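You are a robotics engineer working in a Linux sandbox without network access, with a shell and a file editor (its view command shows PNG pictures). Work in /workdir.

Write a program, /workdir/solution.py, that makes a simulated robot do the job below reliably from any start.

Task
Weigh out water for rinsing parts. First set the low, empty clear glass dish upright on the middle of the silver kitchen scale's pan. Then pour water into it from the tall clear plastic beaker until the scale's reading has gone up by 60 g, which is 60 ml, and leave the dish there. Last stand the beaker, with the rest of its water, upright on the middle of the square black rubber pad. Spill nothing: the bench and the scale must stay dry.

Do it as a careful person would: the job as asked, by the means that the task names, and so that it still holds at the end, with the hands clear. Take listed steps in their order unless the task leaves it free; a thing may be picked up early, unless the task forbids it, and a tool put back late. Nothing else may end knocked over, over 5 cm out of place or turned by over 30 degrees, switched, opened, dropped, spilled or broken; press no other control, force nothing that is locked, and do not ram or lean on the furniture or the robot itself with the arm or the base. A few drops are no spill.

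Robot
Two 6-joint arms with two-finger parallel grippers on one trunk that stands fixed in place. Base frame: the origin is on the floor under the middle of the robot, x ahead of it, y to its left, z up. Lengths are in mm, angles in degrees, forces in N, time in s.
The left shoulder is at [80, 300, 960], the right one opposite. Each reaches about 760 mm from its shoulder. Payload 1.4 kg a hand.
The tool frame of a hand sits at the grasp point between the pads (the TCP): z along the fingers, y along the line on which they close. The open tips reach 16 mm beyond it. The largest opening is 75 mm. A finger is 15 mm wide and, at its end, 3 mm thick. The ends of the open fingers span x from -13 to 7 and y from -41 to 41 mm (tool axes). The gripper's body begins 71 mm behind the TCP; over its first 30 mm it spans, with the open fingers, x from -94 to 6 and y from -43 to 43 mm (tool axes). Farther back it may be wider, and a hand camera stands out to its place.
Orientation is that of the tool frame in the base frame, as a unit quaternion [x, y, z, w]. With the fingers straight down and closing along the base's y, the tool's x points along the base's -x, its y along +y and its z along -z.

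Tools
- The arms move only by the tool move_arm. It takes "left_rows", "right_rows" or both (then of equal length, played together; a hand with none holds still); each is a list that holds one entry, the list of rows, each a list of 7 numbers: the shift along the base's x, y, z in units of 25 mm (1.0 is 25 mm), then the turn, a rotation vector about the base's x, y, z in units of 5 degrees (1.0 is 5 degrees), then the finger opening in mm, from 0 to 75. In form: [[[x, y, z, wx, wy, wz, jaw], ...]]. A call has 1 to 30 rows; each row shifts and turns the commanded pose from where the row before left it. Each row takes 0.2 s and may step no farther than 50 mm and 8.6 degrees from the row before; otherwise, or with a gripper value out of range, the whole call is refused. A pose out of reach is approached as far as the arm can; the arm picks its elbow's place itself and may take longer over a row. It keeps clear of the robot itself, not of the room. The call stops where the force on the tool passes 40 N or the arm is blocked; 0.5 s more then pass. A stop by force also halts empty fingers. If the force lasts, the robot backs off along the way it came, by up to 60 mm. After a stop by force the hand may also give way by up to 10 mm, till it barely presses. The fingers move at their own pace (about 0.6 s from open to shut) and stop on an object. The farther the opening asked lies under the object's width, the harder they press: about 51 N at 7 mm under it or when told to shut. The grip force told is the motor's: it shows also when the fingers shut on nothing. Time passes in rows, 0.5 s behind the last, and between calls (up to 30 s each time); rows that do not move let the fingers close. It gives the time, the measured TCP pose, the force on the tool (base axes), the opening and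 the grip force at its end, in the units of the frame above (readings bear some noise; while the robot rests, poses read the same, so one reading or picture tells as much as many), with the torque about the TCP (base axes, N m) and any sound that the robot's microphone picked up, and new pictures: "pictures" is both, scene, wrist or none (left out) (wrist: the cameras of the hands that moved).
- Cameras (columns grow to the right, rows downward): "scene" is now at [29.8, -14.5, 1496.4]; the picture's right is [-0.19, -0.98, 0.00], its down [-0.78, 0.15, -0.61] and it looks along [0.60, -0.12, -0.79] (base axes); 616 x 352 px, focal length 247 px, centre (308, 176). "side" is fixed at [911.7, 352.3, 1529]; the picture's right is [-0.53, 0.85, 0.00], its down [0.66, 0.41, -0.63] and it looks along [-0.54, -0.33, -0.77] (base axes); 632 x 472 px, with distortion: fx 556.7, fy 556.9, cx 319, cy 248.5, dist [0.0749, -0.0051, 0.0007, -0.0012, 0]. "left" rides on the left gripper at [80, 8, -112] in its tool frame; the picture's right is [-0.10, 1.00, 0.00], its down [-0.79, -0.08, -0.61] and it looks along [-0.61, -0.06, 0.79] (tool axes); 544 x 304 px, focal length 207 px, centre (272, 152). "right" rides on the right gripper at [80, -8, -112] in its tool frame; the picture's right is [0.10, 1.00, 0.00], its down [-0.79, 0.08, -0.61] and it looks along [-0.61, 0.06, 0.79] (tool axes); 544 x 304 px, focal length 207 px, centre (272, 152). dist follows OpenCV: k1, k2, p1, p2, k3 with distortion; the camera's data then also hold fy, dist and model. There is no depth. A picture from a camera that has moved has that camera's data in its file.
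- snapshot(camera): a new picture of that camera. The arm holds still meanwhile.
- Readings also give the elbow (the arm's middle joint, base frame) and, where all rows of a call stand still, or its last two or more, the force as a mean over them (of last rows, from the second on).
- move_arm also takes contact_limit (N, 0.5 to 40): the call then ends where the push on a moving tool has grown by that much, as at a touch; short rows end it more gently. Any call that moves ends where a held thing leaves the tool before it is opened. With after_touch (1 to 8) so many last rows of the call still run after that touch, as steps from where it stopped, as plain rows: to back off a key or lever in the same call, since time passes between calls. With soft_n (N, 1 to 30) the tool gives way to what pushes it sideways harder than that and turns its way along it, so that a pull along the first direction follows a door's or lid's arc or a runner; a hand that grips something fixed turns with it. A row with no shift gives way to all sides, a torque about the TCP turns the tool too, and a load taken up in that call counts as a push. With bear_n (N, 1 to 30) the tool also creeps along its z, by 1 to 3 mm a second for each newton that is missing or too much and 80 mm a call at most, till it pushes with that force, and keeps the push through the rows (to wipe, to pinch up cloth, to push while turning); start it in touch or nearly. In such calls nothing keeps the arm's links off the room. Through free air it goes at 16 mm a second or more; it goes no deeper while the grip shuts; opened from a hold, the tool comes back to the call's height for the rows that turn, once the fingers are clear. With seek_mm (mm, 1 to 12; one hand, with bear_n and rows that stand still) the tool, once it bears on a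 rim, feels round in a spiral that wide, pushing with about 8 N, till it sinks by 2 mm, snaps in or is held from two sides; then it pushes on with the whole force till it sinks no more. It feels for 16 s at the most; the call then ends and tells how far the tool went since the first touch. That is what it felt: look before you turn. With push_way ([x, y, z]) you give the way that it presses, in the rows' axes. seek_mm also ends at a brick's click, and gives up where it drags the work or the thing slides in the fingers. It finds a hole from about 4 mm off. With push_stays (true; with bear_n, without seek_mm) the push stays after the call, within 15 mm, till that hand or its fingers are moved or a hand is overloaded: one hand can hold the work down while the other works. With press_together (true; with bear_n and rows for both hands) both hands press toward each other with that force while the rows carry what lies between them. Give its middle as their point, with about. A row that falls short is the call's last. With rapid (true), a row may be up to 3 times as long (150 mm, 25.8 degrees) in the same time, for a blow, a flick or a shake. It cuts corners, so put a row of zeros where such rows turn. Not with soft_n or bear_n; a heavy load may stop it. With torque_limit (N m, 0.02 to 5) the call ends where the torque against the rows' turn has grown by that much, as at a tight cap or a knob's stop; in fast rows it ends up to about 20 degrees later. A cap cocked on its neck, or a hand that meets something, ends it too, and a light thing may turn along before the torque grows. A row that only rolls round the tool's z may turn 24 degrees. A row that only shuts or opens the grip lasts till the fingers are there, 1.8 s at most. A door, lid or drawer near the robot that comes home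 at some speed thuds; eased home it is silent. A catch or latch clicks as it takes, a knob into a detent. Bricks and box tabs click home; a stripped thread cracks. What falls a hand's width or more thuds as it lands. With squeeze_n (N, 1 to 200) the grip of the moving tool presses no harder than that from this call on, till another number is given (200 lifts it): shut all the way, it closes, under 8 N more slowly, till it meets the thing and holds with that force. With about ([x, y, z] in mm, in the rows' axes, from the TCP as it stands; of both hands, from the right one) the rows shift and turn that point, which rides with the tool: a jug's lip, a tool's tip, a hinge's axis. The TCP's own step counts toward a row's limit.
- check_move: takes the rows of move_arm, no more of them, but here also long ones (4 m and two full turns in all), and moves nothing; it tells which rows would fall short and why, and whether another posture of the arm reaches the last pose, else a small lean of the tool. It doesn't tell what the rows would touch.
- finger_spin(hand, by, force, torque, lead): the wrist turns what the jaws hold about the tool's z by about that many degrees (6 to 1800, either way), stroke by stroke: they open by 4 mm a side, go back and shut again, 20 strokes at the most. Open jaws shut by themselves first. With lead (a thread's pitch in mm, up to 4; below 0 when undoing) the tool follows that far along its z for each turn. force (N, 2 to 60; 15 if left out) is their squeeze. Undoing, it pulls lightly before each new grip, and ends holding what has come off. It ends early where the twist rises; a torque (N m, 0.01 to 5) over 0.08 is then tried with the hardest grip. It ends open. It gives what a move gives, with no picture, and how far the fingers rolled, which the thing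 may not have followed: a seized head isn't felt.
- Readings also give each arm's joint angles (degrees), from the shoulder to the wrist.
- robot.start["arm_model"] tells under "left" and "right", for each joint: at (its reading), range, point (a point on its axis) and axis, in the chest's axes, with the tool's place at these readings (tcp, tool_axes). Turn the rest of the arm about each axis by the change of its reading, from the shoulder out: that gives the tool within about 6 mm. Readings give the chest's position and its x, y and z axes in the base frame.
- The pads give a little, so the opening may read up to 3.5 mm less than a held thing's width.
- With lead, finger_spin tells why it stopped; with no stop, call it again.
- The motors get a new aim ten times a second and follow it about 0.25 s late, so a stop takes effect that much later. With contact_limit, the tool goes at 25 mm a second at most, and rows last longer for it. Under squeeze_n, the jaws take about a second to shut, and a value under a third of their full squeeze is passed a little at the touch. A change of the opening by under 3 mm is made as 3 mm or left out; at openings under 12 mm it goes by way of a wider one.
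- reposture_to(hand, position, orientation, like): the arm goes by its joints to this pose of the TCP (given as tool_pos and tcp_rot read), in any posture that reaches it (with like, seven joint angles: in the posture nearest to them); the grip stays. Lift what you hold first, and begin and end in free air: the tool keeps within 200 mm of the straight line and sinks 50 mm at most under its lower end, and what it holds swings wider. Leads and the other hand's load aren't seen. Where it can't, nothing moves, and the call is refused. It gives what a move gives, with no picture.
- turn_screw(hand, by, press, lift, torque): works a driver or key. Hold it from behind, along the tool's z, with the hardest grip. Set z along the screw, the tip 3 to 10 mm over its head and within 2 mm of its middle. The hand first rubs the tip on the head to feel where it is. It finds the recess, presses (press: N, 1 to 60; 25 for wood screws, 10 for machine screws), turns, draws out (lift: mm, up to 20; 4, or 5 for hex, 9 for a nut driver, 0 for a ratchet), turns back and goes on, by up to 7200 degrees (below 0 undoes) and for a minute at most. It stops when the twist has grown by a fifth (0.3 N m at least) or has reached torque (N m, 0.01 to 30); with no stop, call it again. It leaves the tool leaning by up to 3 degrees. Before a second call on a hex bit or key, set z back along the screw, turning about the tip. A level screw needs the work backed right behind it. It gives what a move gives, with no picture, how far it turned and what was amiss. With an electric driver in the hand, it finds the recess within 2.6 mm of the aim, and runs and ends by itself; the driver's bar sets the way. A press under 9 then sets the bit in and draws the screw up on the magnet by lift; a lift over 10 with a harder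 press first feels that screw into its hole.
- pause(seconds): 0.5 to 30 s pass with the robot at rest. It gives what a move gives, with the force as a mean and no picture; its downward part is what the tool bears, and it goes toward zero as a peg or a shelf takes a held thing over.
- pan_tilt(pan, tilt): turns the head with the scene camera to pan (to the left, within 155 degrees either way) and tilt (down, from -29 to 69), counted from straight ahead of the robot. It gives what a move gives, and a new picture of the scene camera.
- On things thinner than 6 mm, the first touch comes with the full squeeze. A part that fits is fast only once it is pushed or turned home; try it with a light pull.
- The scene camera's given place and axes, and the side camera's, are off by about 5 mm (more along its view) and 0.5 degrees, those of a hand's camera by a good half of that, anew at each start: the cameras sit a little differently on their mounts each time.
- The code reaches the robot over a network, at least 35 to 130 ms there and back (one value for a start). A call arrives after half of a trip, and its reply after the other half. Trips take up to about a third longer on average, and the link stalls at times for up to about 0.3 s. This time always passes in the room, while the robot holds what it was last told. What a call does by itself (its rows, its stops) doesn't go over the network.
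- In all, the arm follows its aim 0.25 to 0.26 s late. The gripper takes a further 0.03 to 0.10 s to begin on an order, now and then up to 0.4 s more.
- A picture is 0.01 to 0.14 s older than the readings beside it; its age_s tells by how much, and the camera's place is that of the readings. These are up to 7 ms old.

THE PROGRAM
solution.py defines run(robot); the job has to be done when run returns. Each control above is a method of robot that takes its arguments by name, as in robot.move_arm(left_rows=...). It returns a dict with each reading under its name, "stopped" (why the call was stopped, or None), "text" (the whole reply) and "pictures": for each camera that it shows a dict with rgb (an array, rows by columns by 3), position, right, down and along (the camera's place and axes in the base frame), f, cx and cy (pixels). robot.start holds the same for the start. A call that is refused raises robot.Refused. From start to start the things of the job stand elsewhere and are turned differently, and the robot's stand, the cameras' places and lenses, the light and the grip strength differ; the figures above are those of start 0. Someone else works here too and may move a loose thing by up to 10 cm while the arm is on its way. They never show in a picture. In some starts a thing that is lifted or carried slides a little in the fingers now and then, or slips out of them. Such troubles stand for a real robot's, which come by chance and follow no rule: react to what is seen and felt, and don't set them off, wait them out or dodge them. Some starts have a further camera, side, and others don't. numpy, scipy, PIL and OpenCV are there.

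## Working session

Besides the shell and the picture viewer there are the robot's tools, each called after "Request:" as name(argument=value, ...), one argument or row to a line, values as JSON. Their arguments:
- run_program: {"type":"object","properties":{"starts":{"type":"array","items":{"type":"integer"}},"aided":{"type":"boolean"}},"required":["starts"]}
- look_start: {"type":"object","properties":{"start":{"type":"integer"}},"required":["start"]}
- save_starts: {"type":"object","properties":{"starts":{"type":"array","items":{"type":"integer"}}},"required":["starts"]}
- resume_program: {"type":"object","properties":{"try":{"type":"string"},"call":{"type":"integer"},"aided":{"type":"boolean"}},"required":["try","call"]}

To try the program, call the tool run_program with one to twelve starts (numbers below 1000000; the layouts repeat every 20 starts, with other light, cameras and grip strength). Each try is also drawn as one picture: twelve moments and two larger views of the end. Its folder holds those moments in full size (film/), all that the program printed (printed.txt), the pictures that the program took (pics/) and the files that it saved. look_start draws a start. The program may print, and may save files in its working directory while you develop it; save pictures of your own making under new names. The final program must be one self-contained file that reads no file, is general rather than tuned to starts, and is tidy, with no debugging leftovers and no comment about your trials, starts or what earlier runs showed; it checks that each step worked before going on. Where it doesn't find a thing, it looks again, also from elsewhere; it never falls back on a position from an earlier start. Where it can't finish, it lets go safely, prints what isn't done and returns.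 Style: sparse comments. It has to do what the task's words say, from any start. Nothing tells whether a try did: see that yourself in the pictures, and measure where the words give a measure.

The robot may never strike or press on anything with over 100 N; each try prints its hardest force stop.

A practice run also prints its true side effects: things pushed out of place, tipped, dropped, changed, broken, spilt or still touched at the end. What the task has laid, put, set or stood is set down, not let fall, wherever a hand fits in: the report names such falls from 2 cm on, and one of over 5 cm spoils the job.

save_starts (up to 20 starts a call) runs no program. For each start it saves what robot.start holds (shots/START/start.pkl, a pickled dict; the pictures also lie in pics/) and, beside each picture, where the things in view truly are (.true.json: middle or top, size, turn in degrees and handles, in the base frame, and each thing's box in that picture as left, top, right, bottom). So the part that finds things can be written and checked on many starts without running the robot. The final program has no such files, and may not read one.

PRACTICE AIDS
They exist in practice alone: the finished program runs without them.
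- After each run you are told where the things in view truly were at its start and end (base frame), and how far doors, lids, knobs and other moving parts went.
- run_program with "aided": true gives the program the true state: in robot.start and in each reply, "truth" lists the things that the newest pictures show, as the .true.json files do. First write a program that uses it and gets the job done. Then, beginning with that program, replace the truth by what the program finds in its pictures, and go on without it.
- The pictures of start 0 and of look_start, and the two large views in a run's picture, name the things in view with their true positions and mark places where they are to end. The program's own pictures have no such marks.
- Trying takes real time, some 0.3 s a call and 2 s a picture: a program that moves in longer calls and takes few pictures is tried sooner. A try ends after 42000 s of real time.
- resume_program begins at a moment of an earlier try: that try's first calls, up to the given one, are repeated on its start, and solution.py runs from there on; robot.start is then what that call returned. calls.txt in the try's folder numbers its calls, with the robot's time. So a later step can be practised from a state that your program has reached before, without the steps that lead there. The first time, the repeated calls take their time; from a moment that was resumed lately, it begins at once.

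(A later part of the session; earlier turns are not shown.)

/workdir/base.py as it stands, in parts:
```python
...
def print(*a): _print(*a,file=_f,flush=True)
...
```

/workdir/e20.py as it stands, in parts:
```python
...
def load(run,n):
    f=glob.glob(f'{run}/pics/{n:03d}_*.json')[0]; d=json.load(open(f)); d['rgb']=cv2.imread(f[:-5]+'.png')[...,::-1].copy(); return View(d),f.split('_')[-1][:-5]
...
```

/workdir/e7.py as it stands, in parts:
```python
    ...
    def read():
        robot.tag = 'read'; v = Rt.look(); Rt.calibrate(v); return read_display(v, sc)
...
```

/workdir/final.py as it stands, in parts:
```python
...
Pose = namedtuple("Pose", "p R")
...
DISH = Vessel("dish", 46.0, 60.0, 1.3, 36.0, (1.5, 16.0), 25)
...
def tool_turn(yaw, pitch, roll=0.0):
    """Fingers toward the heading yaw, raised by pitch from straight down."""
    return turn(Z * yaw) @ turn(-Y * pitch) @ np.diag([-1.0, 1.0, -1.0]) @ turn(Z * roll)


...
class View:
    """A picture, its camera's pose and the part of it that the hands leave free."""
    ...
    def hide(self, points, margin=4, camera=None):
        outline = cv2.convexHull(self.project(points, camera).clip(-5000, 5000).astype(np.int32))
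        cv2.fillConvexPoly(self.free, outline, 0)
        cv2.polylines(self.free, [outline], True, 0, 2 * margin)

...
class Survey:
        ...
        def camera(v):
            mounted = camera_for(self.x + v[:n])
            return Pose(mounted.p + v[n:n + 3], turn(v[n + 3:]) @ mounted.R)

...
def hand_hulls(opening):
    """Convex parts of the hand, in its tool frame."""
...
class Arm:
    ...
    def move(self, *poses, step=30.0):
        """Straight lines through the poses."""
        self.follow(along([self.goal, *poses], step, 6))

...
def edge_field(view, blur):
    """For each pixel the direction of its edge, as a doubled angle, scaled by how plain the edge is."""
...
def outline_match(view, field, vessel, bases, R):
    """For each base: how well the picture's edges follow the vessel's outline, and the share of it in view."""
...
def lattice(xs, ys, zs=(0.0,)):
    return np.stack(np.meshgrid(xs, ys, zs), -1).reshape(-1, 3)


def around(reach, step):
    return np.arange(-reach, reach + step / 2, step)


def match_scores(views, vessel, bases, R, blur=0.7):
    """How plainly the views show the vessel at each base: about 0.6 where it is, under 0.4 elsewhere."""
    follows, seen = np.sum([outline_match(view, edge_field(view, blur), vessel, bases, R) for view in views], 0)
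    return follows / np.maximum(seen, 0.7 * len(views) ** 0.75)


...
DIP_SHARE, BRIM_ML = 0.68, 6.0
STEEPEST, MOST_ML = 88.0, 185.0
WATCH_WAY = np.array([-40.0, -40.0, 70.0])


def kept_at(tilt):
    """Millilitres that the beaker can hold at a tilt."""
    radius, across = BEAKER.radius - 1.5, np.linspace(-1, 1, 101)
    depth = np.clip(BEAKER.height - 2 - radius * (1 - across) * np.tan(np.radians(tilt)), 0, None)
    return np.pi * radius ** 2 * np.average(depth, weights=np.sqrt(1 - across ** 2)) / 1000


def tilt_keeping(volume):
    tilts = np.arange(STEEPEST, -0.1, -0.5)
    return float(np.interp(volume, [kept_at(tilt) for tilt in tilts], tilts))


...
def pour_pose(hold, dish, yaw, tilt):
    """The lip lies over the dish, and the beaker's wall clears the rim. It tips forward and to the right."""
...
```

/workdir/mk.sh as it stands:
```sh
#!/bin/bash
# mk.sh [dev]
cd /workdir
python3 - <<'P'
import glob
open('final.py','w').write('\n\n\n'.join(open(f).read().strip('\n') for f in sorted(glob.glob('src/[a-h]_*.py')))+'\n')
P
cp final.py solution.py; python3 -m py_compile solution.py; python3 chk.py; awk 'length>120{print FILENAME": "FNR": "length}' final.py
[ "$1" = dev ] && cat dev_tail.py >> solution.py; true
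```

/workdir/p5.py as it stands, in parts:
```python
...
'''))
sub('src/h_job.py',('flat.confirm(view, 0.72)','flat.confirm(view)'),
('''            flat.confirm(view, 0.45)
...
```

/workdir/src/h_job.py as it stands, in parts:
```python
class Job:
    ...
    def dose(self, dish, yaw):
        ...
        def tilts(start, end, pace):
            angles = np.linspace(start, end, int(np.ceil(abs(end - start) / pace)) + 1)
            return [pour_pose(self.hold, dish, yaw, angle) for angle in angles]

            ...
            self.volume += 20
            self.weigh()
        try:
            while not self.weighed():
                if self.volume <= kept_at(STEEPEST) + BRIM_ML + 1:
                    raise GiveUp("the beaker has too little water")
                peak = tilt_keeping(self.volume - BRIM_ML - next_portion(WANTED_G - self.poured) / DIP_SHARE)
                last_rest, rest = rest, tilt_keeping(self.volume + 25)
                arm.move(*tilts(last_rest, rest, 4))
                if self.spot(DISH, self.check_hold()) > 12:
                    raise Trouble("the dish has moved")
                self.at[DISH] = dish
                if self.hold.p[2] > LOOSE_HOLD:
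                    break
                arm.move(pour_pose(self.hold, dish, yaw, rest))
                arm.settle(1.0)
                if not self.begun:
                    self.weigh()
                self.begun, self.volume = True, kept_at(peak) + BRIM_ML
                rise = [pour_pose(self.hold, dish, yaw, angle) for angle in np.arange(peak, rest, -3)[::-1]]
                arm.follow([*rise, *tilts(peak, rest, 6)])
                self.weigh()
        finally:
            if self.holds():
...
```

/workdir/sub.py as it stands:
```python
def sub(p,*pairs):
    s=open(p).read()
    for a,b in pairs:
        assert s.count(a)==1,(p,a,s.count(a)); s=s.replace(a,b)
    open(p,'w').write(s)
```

View /workdir/v/a.png

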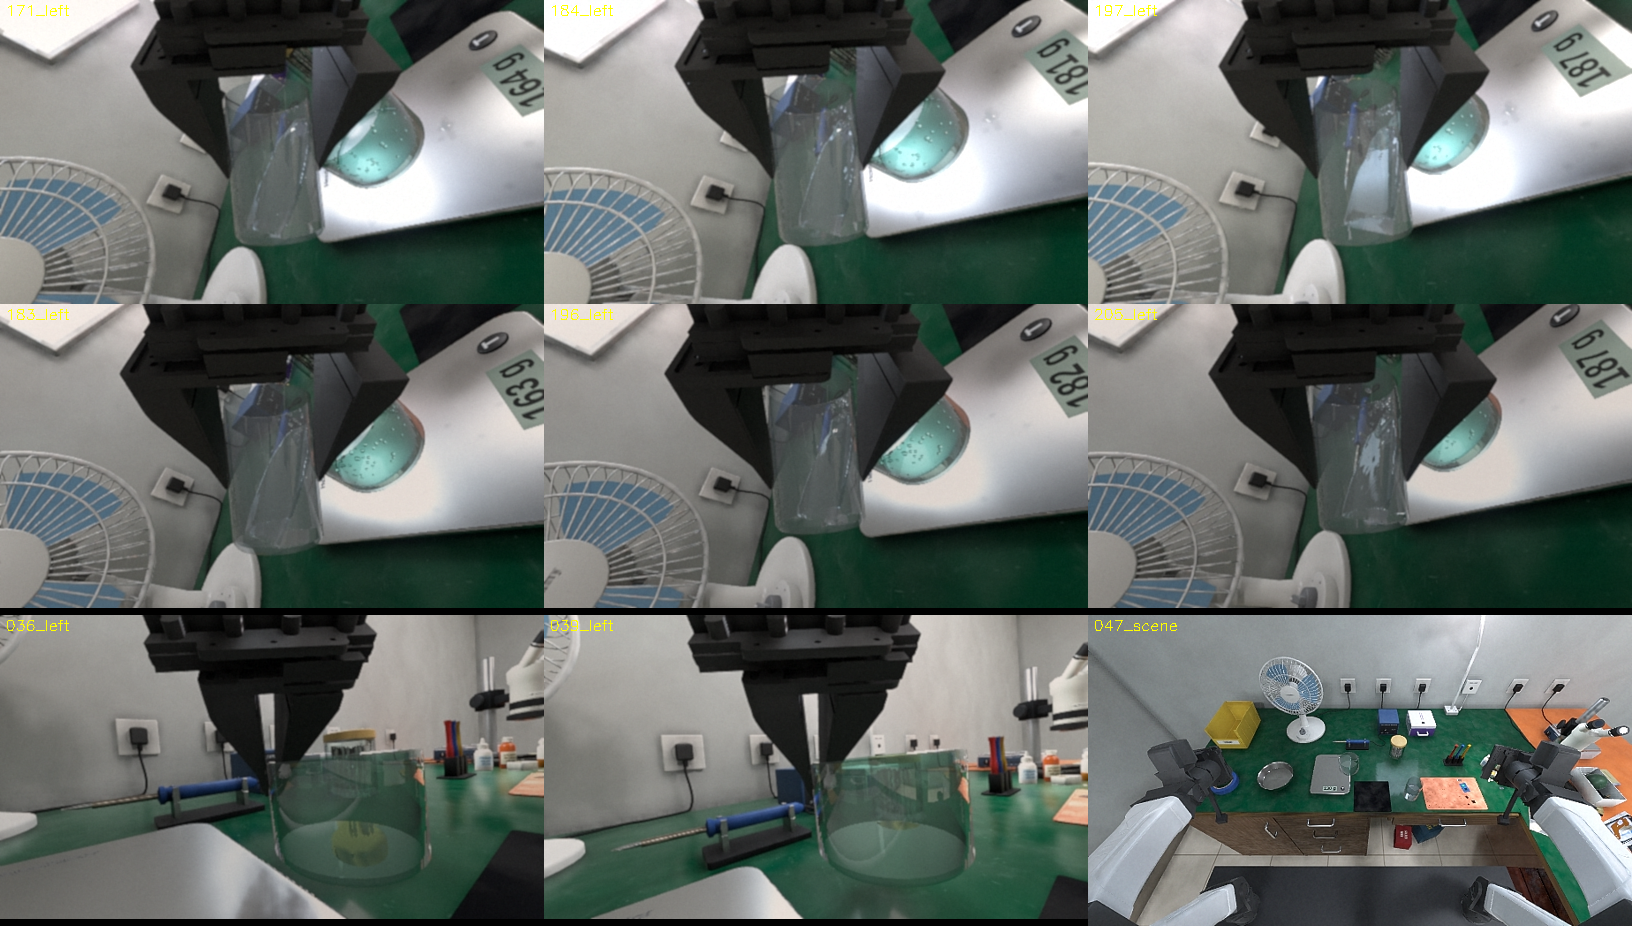

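```bash
cd /workdir && python3 - <<'P'
import cv2,numpy as np,glob
r='runs/032_start330/pics/'
ims=[]
for n in ('107_right','113_right','124_right','151_right','177_right','185_right'):
    im=cv2.imread(r+n+'.png')[0:150,60:330]; im=cv2.resize(im,None,fx=2,fy=2,interpolation=cv2.INTER_CUBIC); cv2.putText(im,n,(5,15),0,0.5,(0,255,255),1); ims.append(im)
a=np.vstack([np.hstack(ims[:3]),np.hstack(ims[3:])])
ims=[]
for n in ('092_left','094_left','191_left'):
    im=cv2.imread(r+n+'.png')[::-1,::-1][:,:540].copy(); cv2.putText(im,n,(5,15),0,0.5,(0,255,255),1); ims.append(im)
cv2.imwrite('v/a.png',np.vstack([a,np.hstack(ims)]))
import json
for n in ('086_left','089_left','092_left','094_left','099_left','117_left','191_left','194_left','196_left'):
    print(n,np.round(json.load(open(r+n+'.json'))['position']))
P
```

```text
086_left [356. 121. 836.]
089_left [346. 199. 833.]
092_left [464. 237. 836.]
094_left [586. 273. 838.]
099_left [571. 260. 897.]
117_left [564. 233. 934.]
191_left [585. 266. 838.]
194_left [459. 236. 833.]
196_left [344. 193. 832.]
```

View /workdir/v/a.png

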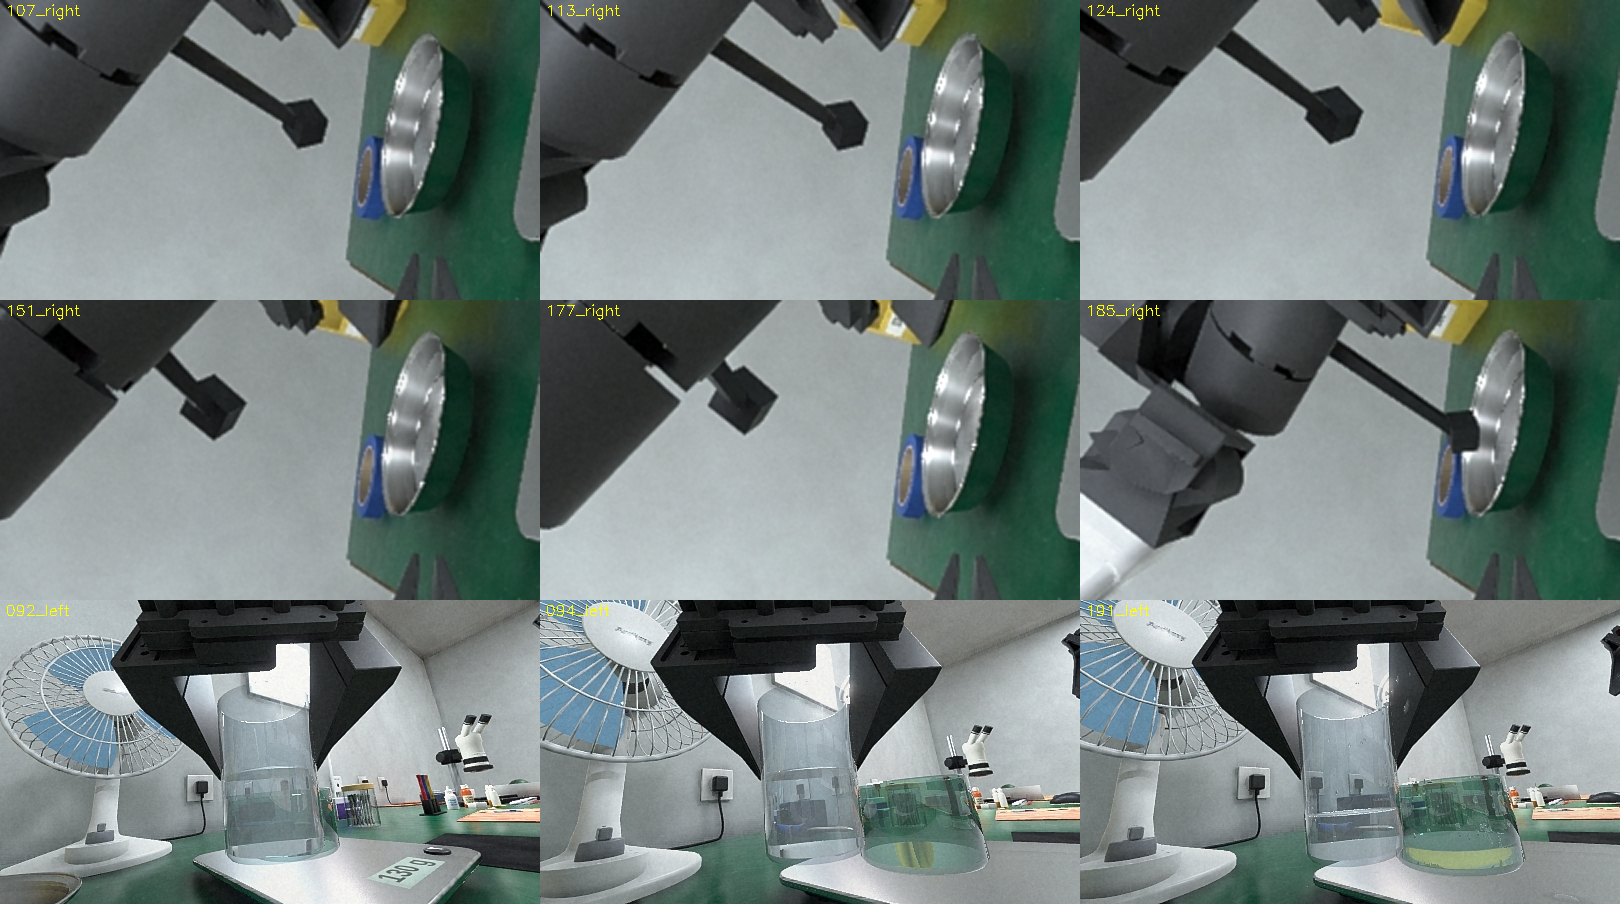

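```bash
cd /workdir && cat > e38.py <<'P'
import sys,glob,json,numpy as np
exec(open('final.py').read())
print({t:round(kept_at(t)) for t in range(45,90,5)})
up0=None
for run in sorted(glob.glob('runs/03[12]_start*')):
    calls=[l.split()[-1] for l in open(run+'/calls.txt') if l.strip() and l.split()[0].isdigit()]
    pics=[f for f in sorted(glob.glob(run+'/pics/*.png')) if not f.split('/')[-1].startswith('000')]
    out=[]
    for f in pics:
        if 'left' not in f: continue
        j=json.load(open(f[:-3]+'json'))
        Rc=np.array([j['right'],j['down'],j['along']]).T
        M=np.array([[-.10,1,0],[-.79,-.08,-.61],[-.61,-.06,.79]]).T
        Rt=Rc@np.linalg.inv(M); axis=Rt@tool_turn(0,62).T@Z
        if abs(Rt[2,1])>0.2: out.append(int(round(np.degrees(np.arccos(axis[2]/np.linalg.norm(axis))))))
    print(run[-3:],out)
P
python3 e38.py
```

```text
{45: 174, 50: 158, 55: 139, 60: 115, 65: 89, 70: 65, 75: 43, 80: 24, 85: 8}
320 [28, 47, 58, 64, 67, 69]
321 [30, 48, 59, 65, 68, 70]
322 [27, 45, 56, 61, 65, 66]
323 [30, 49, 59, 65, 69, 69]
324 [28, 47, 57, 63, 67, 68]
325 [28, 47, 57, 63, 67, 68]
326 [29, 48, 58, 64, 67, 68]
327 [31, 50, 60, 66, 69, 70]
328 [28, 46, 57, 63, 66, 67]
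329 [26, 44, 55, 61, 64, 65]
330 [31, 49, 59, 66, 69, 71]
331 [30, 49, 60, 66, 70, 71]
332 [29, 48, 58, 64, 67, 69]
333 [29, 48, 58, 64, 67, 68, 64, 65, 66, 67]
334 [30, 48, 58, 64, 67, 68]
335 [27, 46, 57, 62, 66, 67]
336 [32, 51, 61, 67, 71, 74]
337 [31, 50, 60, 66, 69, 70]
338 [27, 46, 57, 63, 66, 67, 63, 64, 65, 66, 66, 67, 68, 68, 69]
339 [29, 48, 58, 63, 67, 68]
```

```bash
cd /workdir && cat > e39.py <<'P'
import sys,glob,json,re,numpy as np
exec(open('final.py').read())
END={320:(642,78),321:(591,129),322:(642,81),323:(641,130),324:(591,82),325:(639,132),326:(638,133),327:(642,179),328:(635,132),329:(637,129),330:(644,79),331:(591,129),332:(637,182),333:(641,81),334:(586,183),335:(636,133),336:(637,135),337:(691,127),338:(589,130),339:(595,131)}
for run in sorted(glob.glob('runs/03[12]_start*')):
    pics=[f for f in sorted(glob.glob(run+'/pics/*_left.png'))][1:]
    out=[]
    for f in pics:
        j=json.load(open(f[:-3]+'json'))
        Rc=np.array([j['right'],j['down'],j['along']]).T
        M=np.array([[-.10,1,0],[-.79,-.08,-.61],[-.61,-.06,.79]]).T
        Rt=Rc@np.linalg.inv(M)
        if abs(Rt[2,1])<0.75: continue
        j['rgb']=cv2.imread(f)[...,::-1].copy(); v=View(j)
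        u,_,w=np.linalg.svd(M)
        for h in hand_hulls(60): v.hide(h,camera=Pose(np.array([80.,8,-112]),u@w))
        b=np.r_[END[int(run[-3:])],778.]+lattice(around(44,2),around(44,2),around(12,3))
        s=match_scores([v],DISH,b,np.eye(3)); k=s.argmax()
        fo,seen=outline_match(v,edge_field(v,.7),DISH,b[k:k+1],np.eye(3))
        far=(np.linalg.norm((b-b[k])[:,:2],axis=1)>14)&(np.abs(b[:,2]-b[k,2])<=3)
        out.append('%.2f/%.2f/%.2f'%(s[k],s[far].max(),seen[0]))
    print(run[-3:],' '.join(out[:4]),flush=True)
P
python3 e39.py
```

```text
320 0.47/0.30/0.57 0.47/0.30/0.50 0.46/0.29/0.53
321 0.53/0.29/0.62 0.50/0.33/0.50 0.47/0.34/0.48 0.51/0.30/0.54
322 0.51/0.27/0.53 0.47/0.27/0.51 0.39/0.26/0.49
323 0.55/0.26/0.63 0.52/0.29/0.55 0.55/0.26/0.56 0.40/0.26/0.48
324 0.55/0.24/0.58 0.57/0.28/0.55 0.51/0.32/0.58
325 0.56/0.34/0.55 0.54/0.37/0.50 0.51/0.33/0.50
326 0.66/0.35/0.59 0.56/0.35/0.52 0.47/0.33/0.49
327 0.57/0.23/0.66 0.55/0.30/0.57 0.54/0.28/0.59 0.50/0.29/0.52
328 0.53/0.33/0.47 0.47/0.36/0.44 0.40/0.35/0.43
329 0.47/0.26/0.49 0.43/0.29/0.44 0.33/0.22/0.49
330 0.45/0.24/0.72 0.49/0.25/0.59 0.51/0.27/0.56 0.40/0.28/0.48
331 0.58/0.28/0.59 0.60/0.33/0.62 0.52/0.30/0.60
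332 0.54/0.29/0.66 0.61/0.31/0.65 0.45/0.30/0.50
333 0.50/0.25/0.56 0.56/0.29/0.50 0.52/0.30/0.44 0.35/0.26/0.39
334 0.56/0.27/0.69 0.53/0.30/0.55 0.56/0.33/0.59 0.50/0.31/0.53
335 0.52/0.35/0.49 0.54/0.36/0.47 0.46/0.34/0.44
336 0.56/0.30/0.66 0.50/0.27/0.61 0.39/0.30/0.49
337 0.56/0.35/0.63 0.52/0.33/0.48 0.39/0.28/0.43 0.44/0.30/0.42
338 0.54/0.33/0.54 0.49/0.34/0.48 0.37/0.22/0.44 0.66/0.32/0.74
339 0.56/0.26/0.63 0.47/0.33/0.49 0.55/0.35/0.46 0.44/0.34/0.47
```

```bash
cd /workdir && cp final.py final_032.py && python3 - <<'P'
from sub import sub
sub('src/g_pour.py',
('''STEEPEST, MOST_ML = 88.0, 185.0
''','''STEEPEST, MOST_ML = 88.0, 185.0
# At steeper tilts than this a finger hides most of the dish from the hand's camera.
CLEAR_TILT = 60.0
'''))
sub('src/h_job.py',
('''                arm.move(*tilts(last_rest, rest, 4))
''','''                arm.move(*tilts(last_rest, min(rest, CLEAR_TILT), 4))
'''),
('''                arm.move(pour_pose(self.hold, dish, yaw, rest))
''','''                arm.move(*tilts(min(rest, CLEAR_TILT), rest, 3))
'''))
P
sed -n '/def dose/,/# The whole job/p' src/h_job.py
```

```text
    def dose(self, dish, yaw):
        """Pours in brisk dips, since a slow trickle runs down the beaker's wall, and weighs after each."""
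        arm, rest = self.left, 0.0

        def tilts(start, end, pace):
            angles = np.linspace(start, end, int(np.ceil(abs(end - start) / pace)) + 1)
            return [pour_pose(self.hold, dish, yaw, angle) for angle in angles]

        if self.begun:
            # A new grip tips the beaker a little differently, so reckon with more water than it seemed to hold.
            self.volume += 20
            self.weigh()
        try:
            while not self.weighed():
                if self.volume <= kept_at(STEEPEST) + BRIM_ML + 1:
                    raise GiveUp("the beaker has too little water")
                peak = tilt_keeping(self.volume - BRIM_ML - next_portion(WANTED_G - self.poured) / DIP_SHARE)
                last_rest, rest = rest, tilt_keeping(self.volume + 25)
                arm.move(*tilts(last_rest, min(rest, CLEAR_TILT), 4))
                if self.spot(DISH, self.check_hold()) > 12:
                    raise Trouble("the dish has moved")
                self.at[DISH] = dish
                if self.hold.p[2] > LOOSE_HOLD:
                    break
                arm.move(*tilts(min(rest, CLEAR_TILT), rest, 3))
                arm.settle(1.0)
                if not self.begun:
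                    self.weigh()
                self.begun, self.volume = True, kept_at(peak) + BRIM_ML
                rise = [pour_pose(self.hold, dish, yaw, angle) for angle in np.arange(peak, rest, -3)[::-1]]
                arm.follow([*rise, *tilts(peak, rest, 6)])
                self.weigh()
        finally:
            if self.holds():
                arm.move(*tilts(rest, 0, 5))
        self.weigh()

    # The whole job
```

```bash
cd /workdir && python3 - <<'P'
from sub import sub
sub('src/h_job.py',
('''        arm, rest = self.left, 0.0
''','''        arm, rest, glance = self.left, 0.0, 0.0
'''),
('''                last_rest, rest = rest, tilt_keeping(self.volume + 25)
                arm.move(*tilts(last_rest, min(rest, CLEAR_TILT), 4))
''','''                last_rest, rest = rest, tilt_keeping(self.volume + 25)
                glance = min(rest, CLEAR_TILT)
                arm.move(*tilts(last_rest, glance, 4))
'''),
('tilts(min(rest, CLEAR_TILT), rest, 3)','tilts(glance, rest, 3)'),
('arm.move(*tilts(rest, 0, 5))','arm.move(*tilts(glance, 0, 5))'))
P
./mk.sh; cmp final.py solution.py && echo same; diff final_032.py final.py
```

```text
undefined set() attrs set()
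unused [] []
same
902a903,904
> # At steeper tilts than this a finger hides most of the dish from the hand's camera.
> CLEAR_TILT = 60.0
1254c1256
<         arm, rest = self.left, 0.0
---
>         arm, rest, glance = self.left, 0.0, 0.0
1270c1272,1273
<                 arm.move(*tilts(last_rest, rest, 4))
---
>                 glance = min(rest, CLEAR_TILT)
>                 arm.move(*tilts(last_rest, glance, 4))
1276c1279
<                 arm.move(pour_pose(self.hold, dish, yaw, rest))
---
>                 arm.move(*tilts(glance, rest, 3))
1286c1289
<                 arm.move(*tilts(rest, 0, 5))
---
>                 arm.move(*tilts(glance, 0, 5))
```

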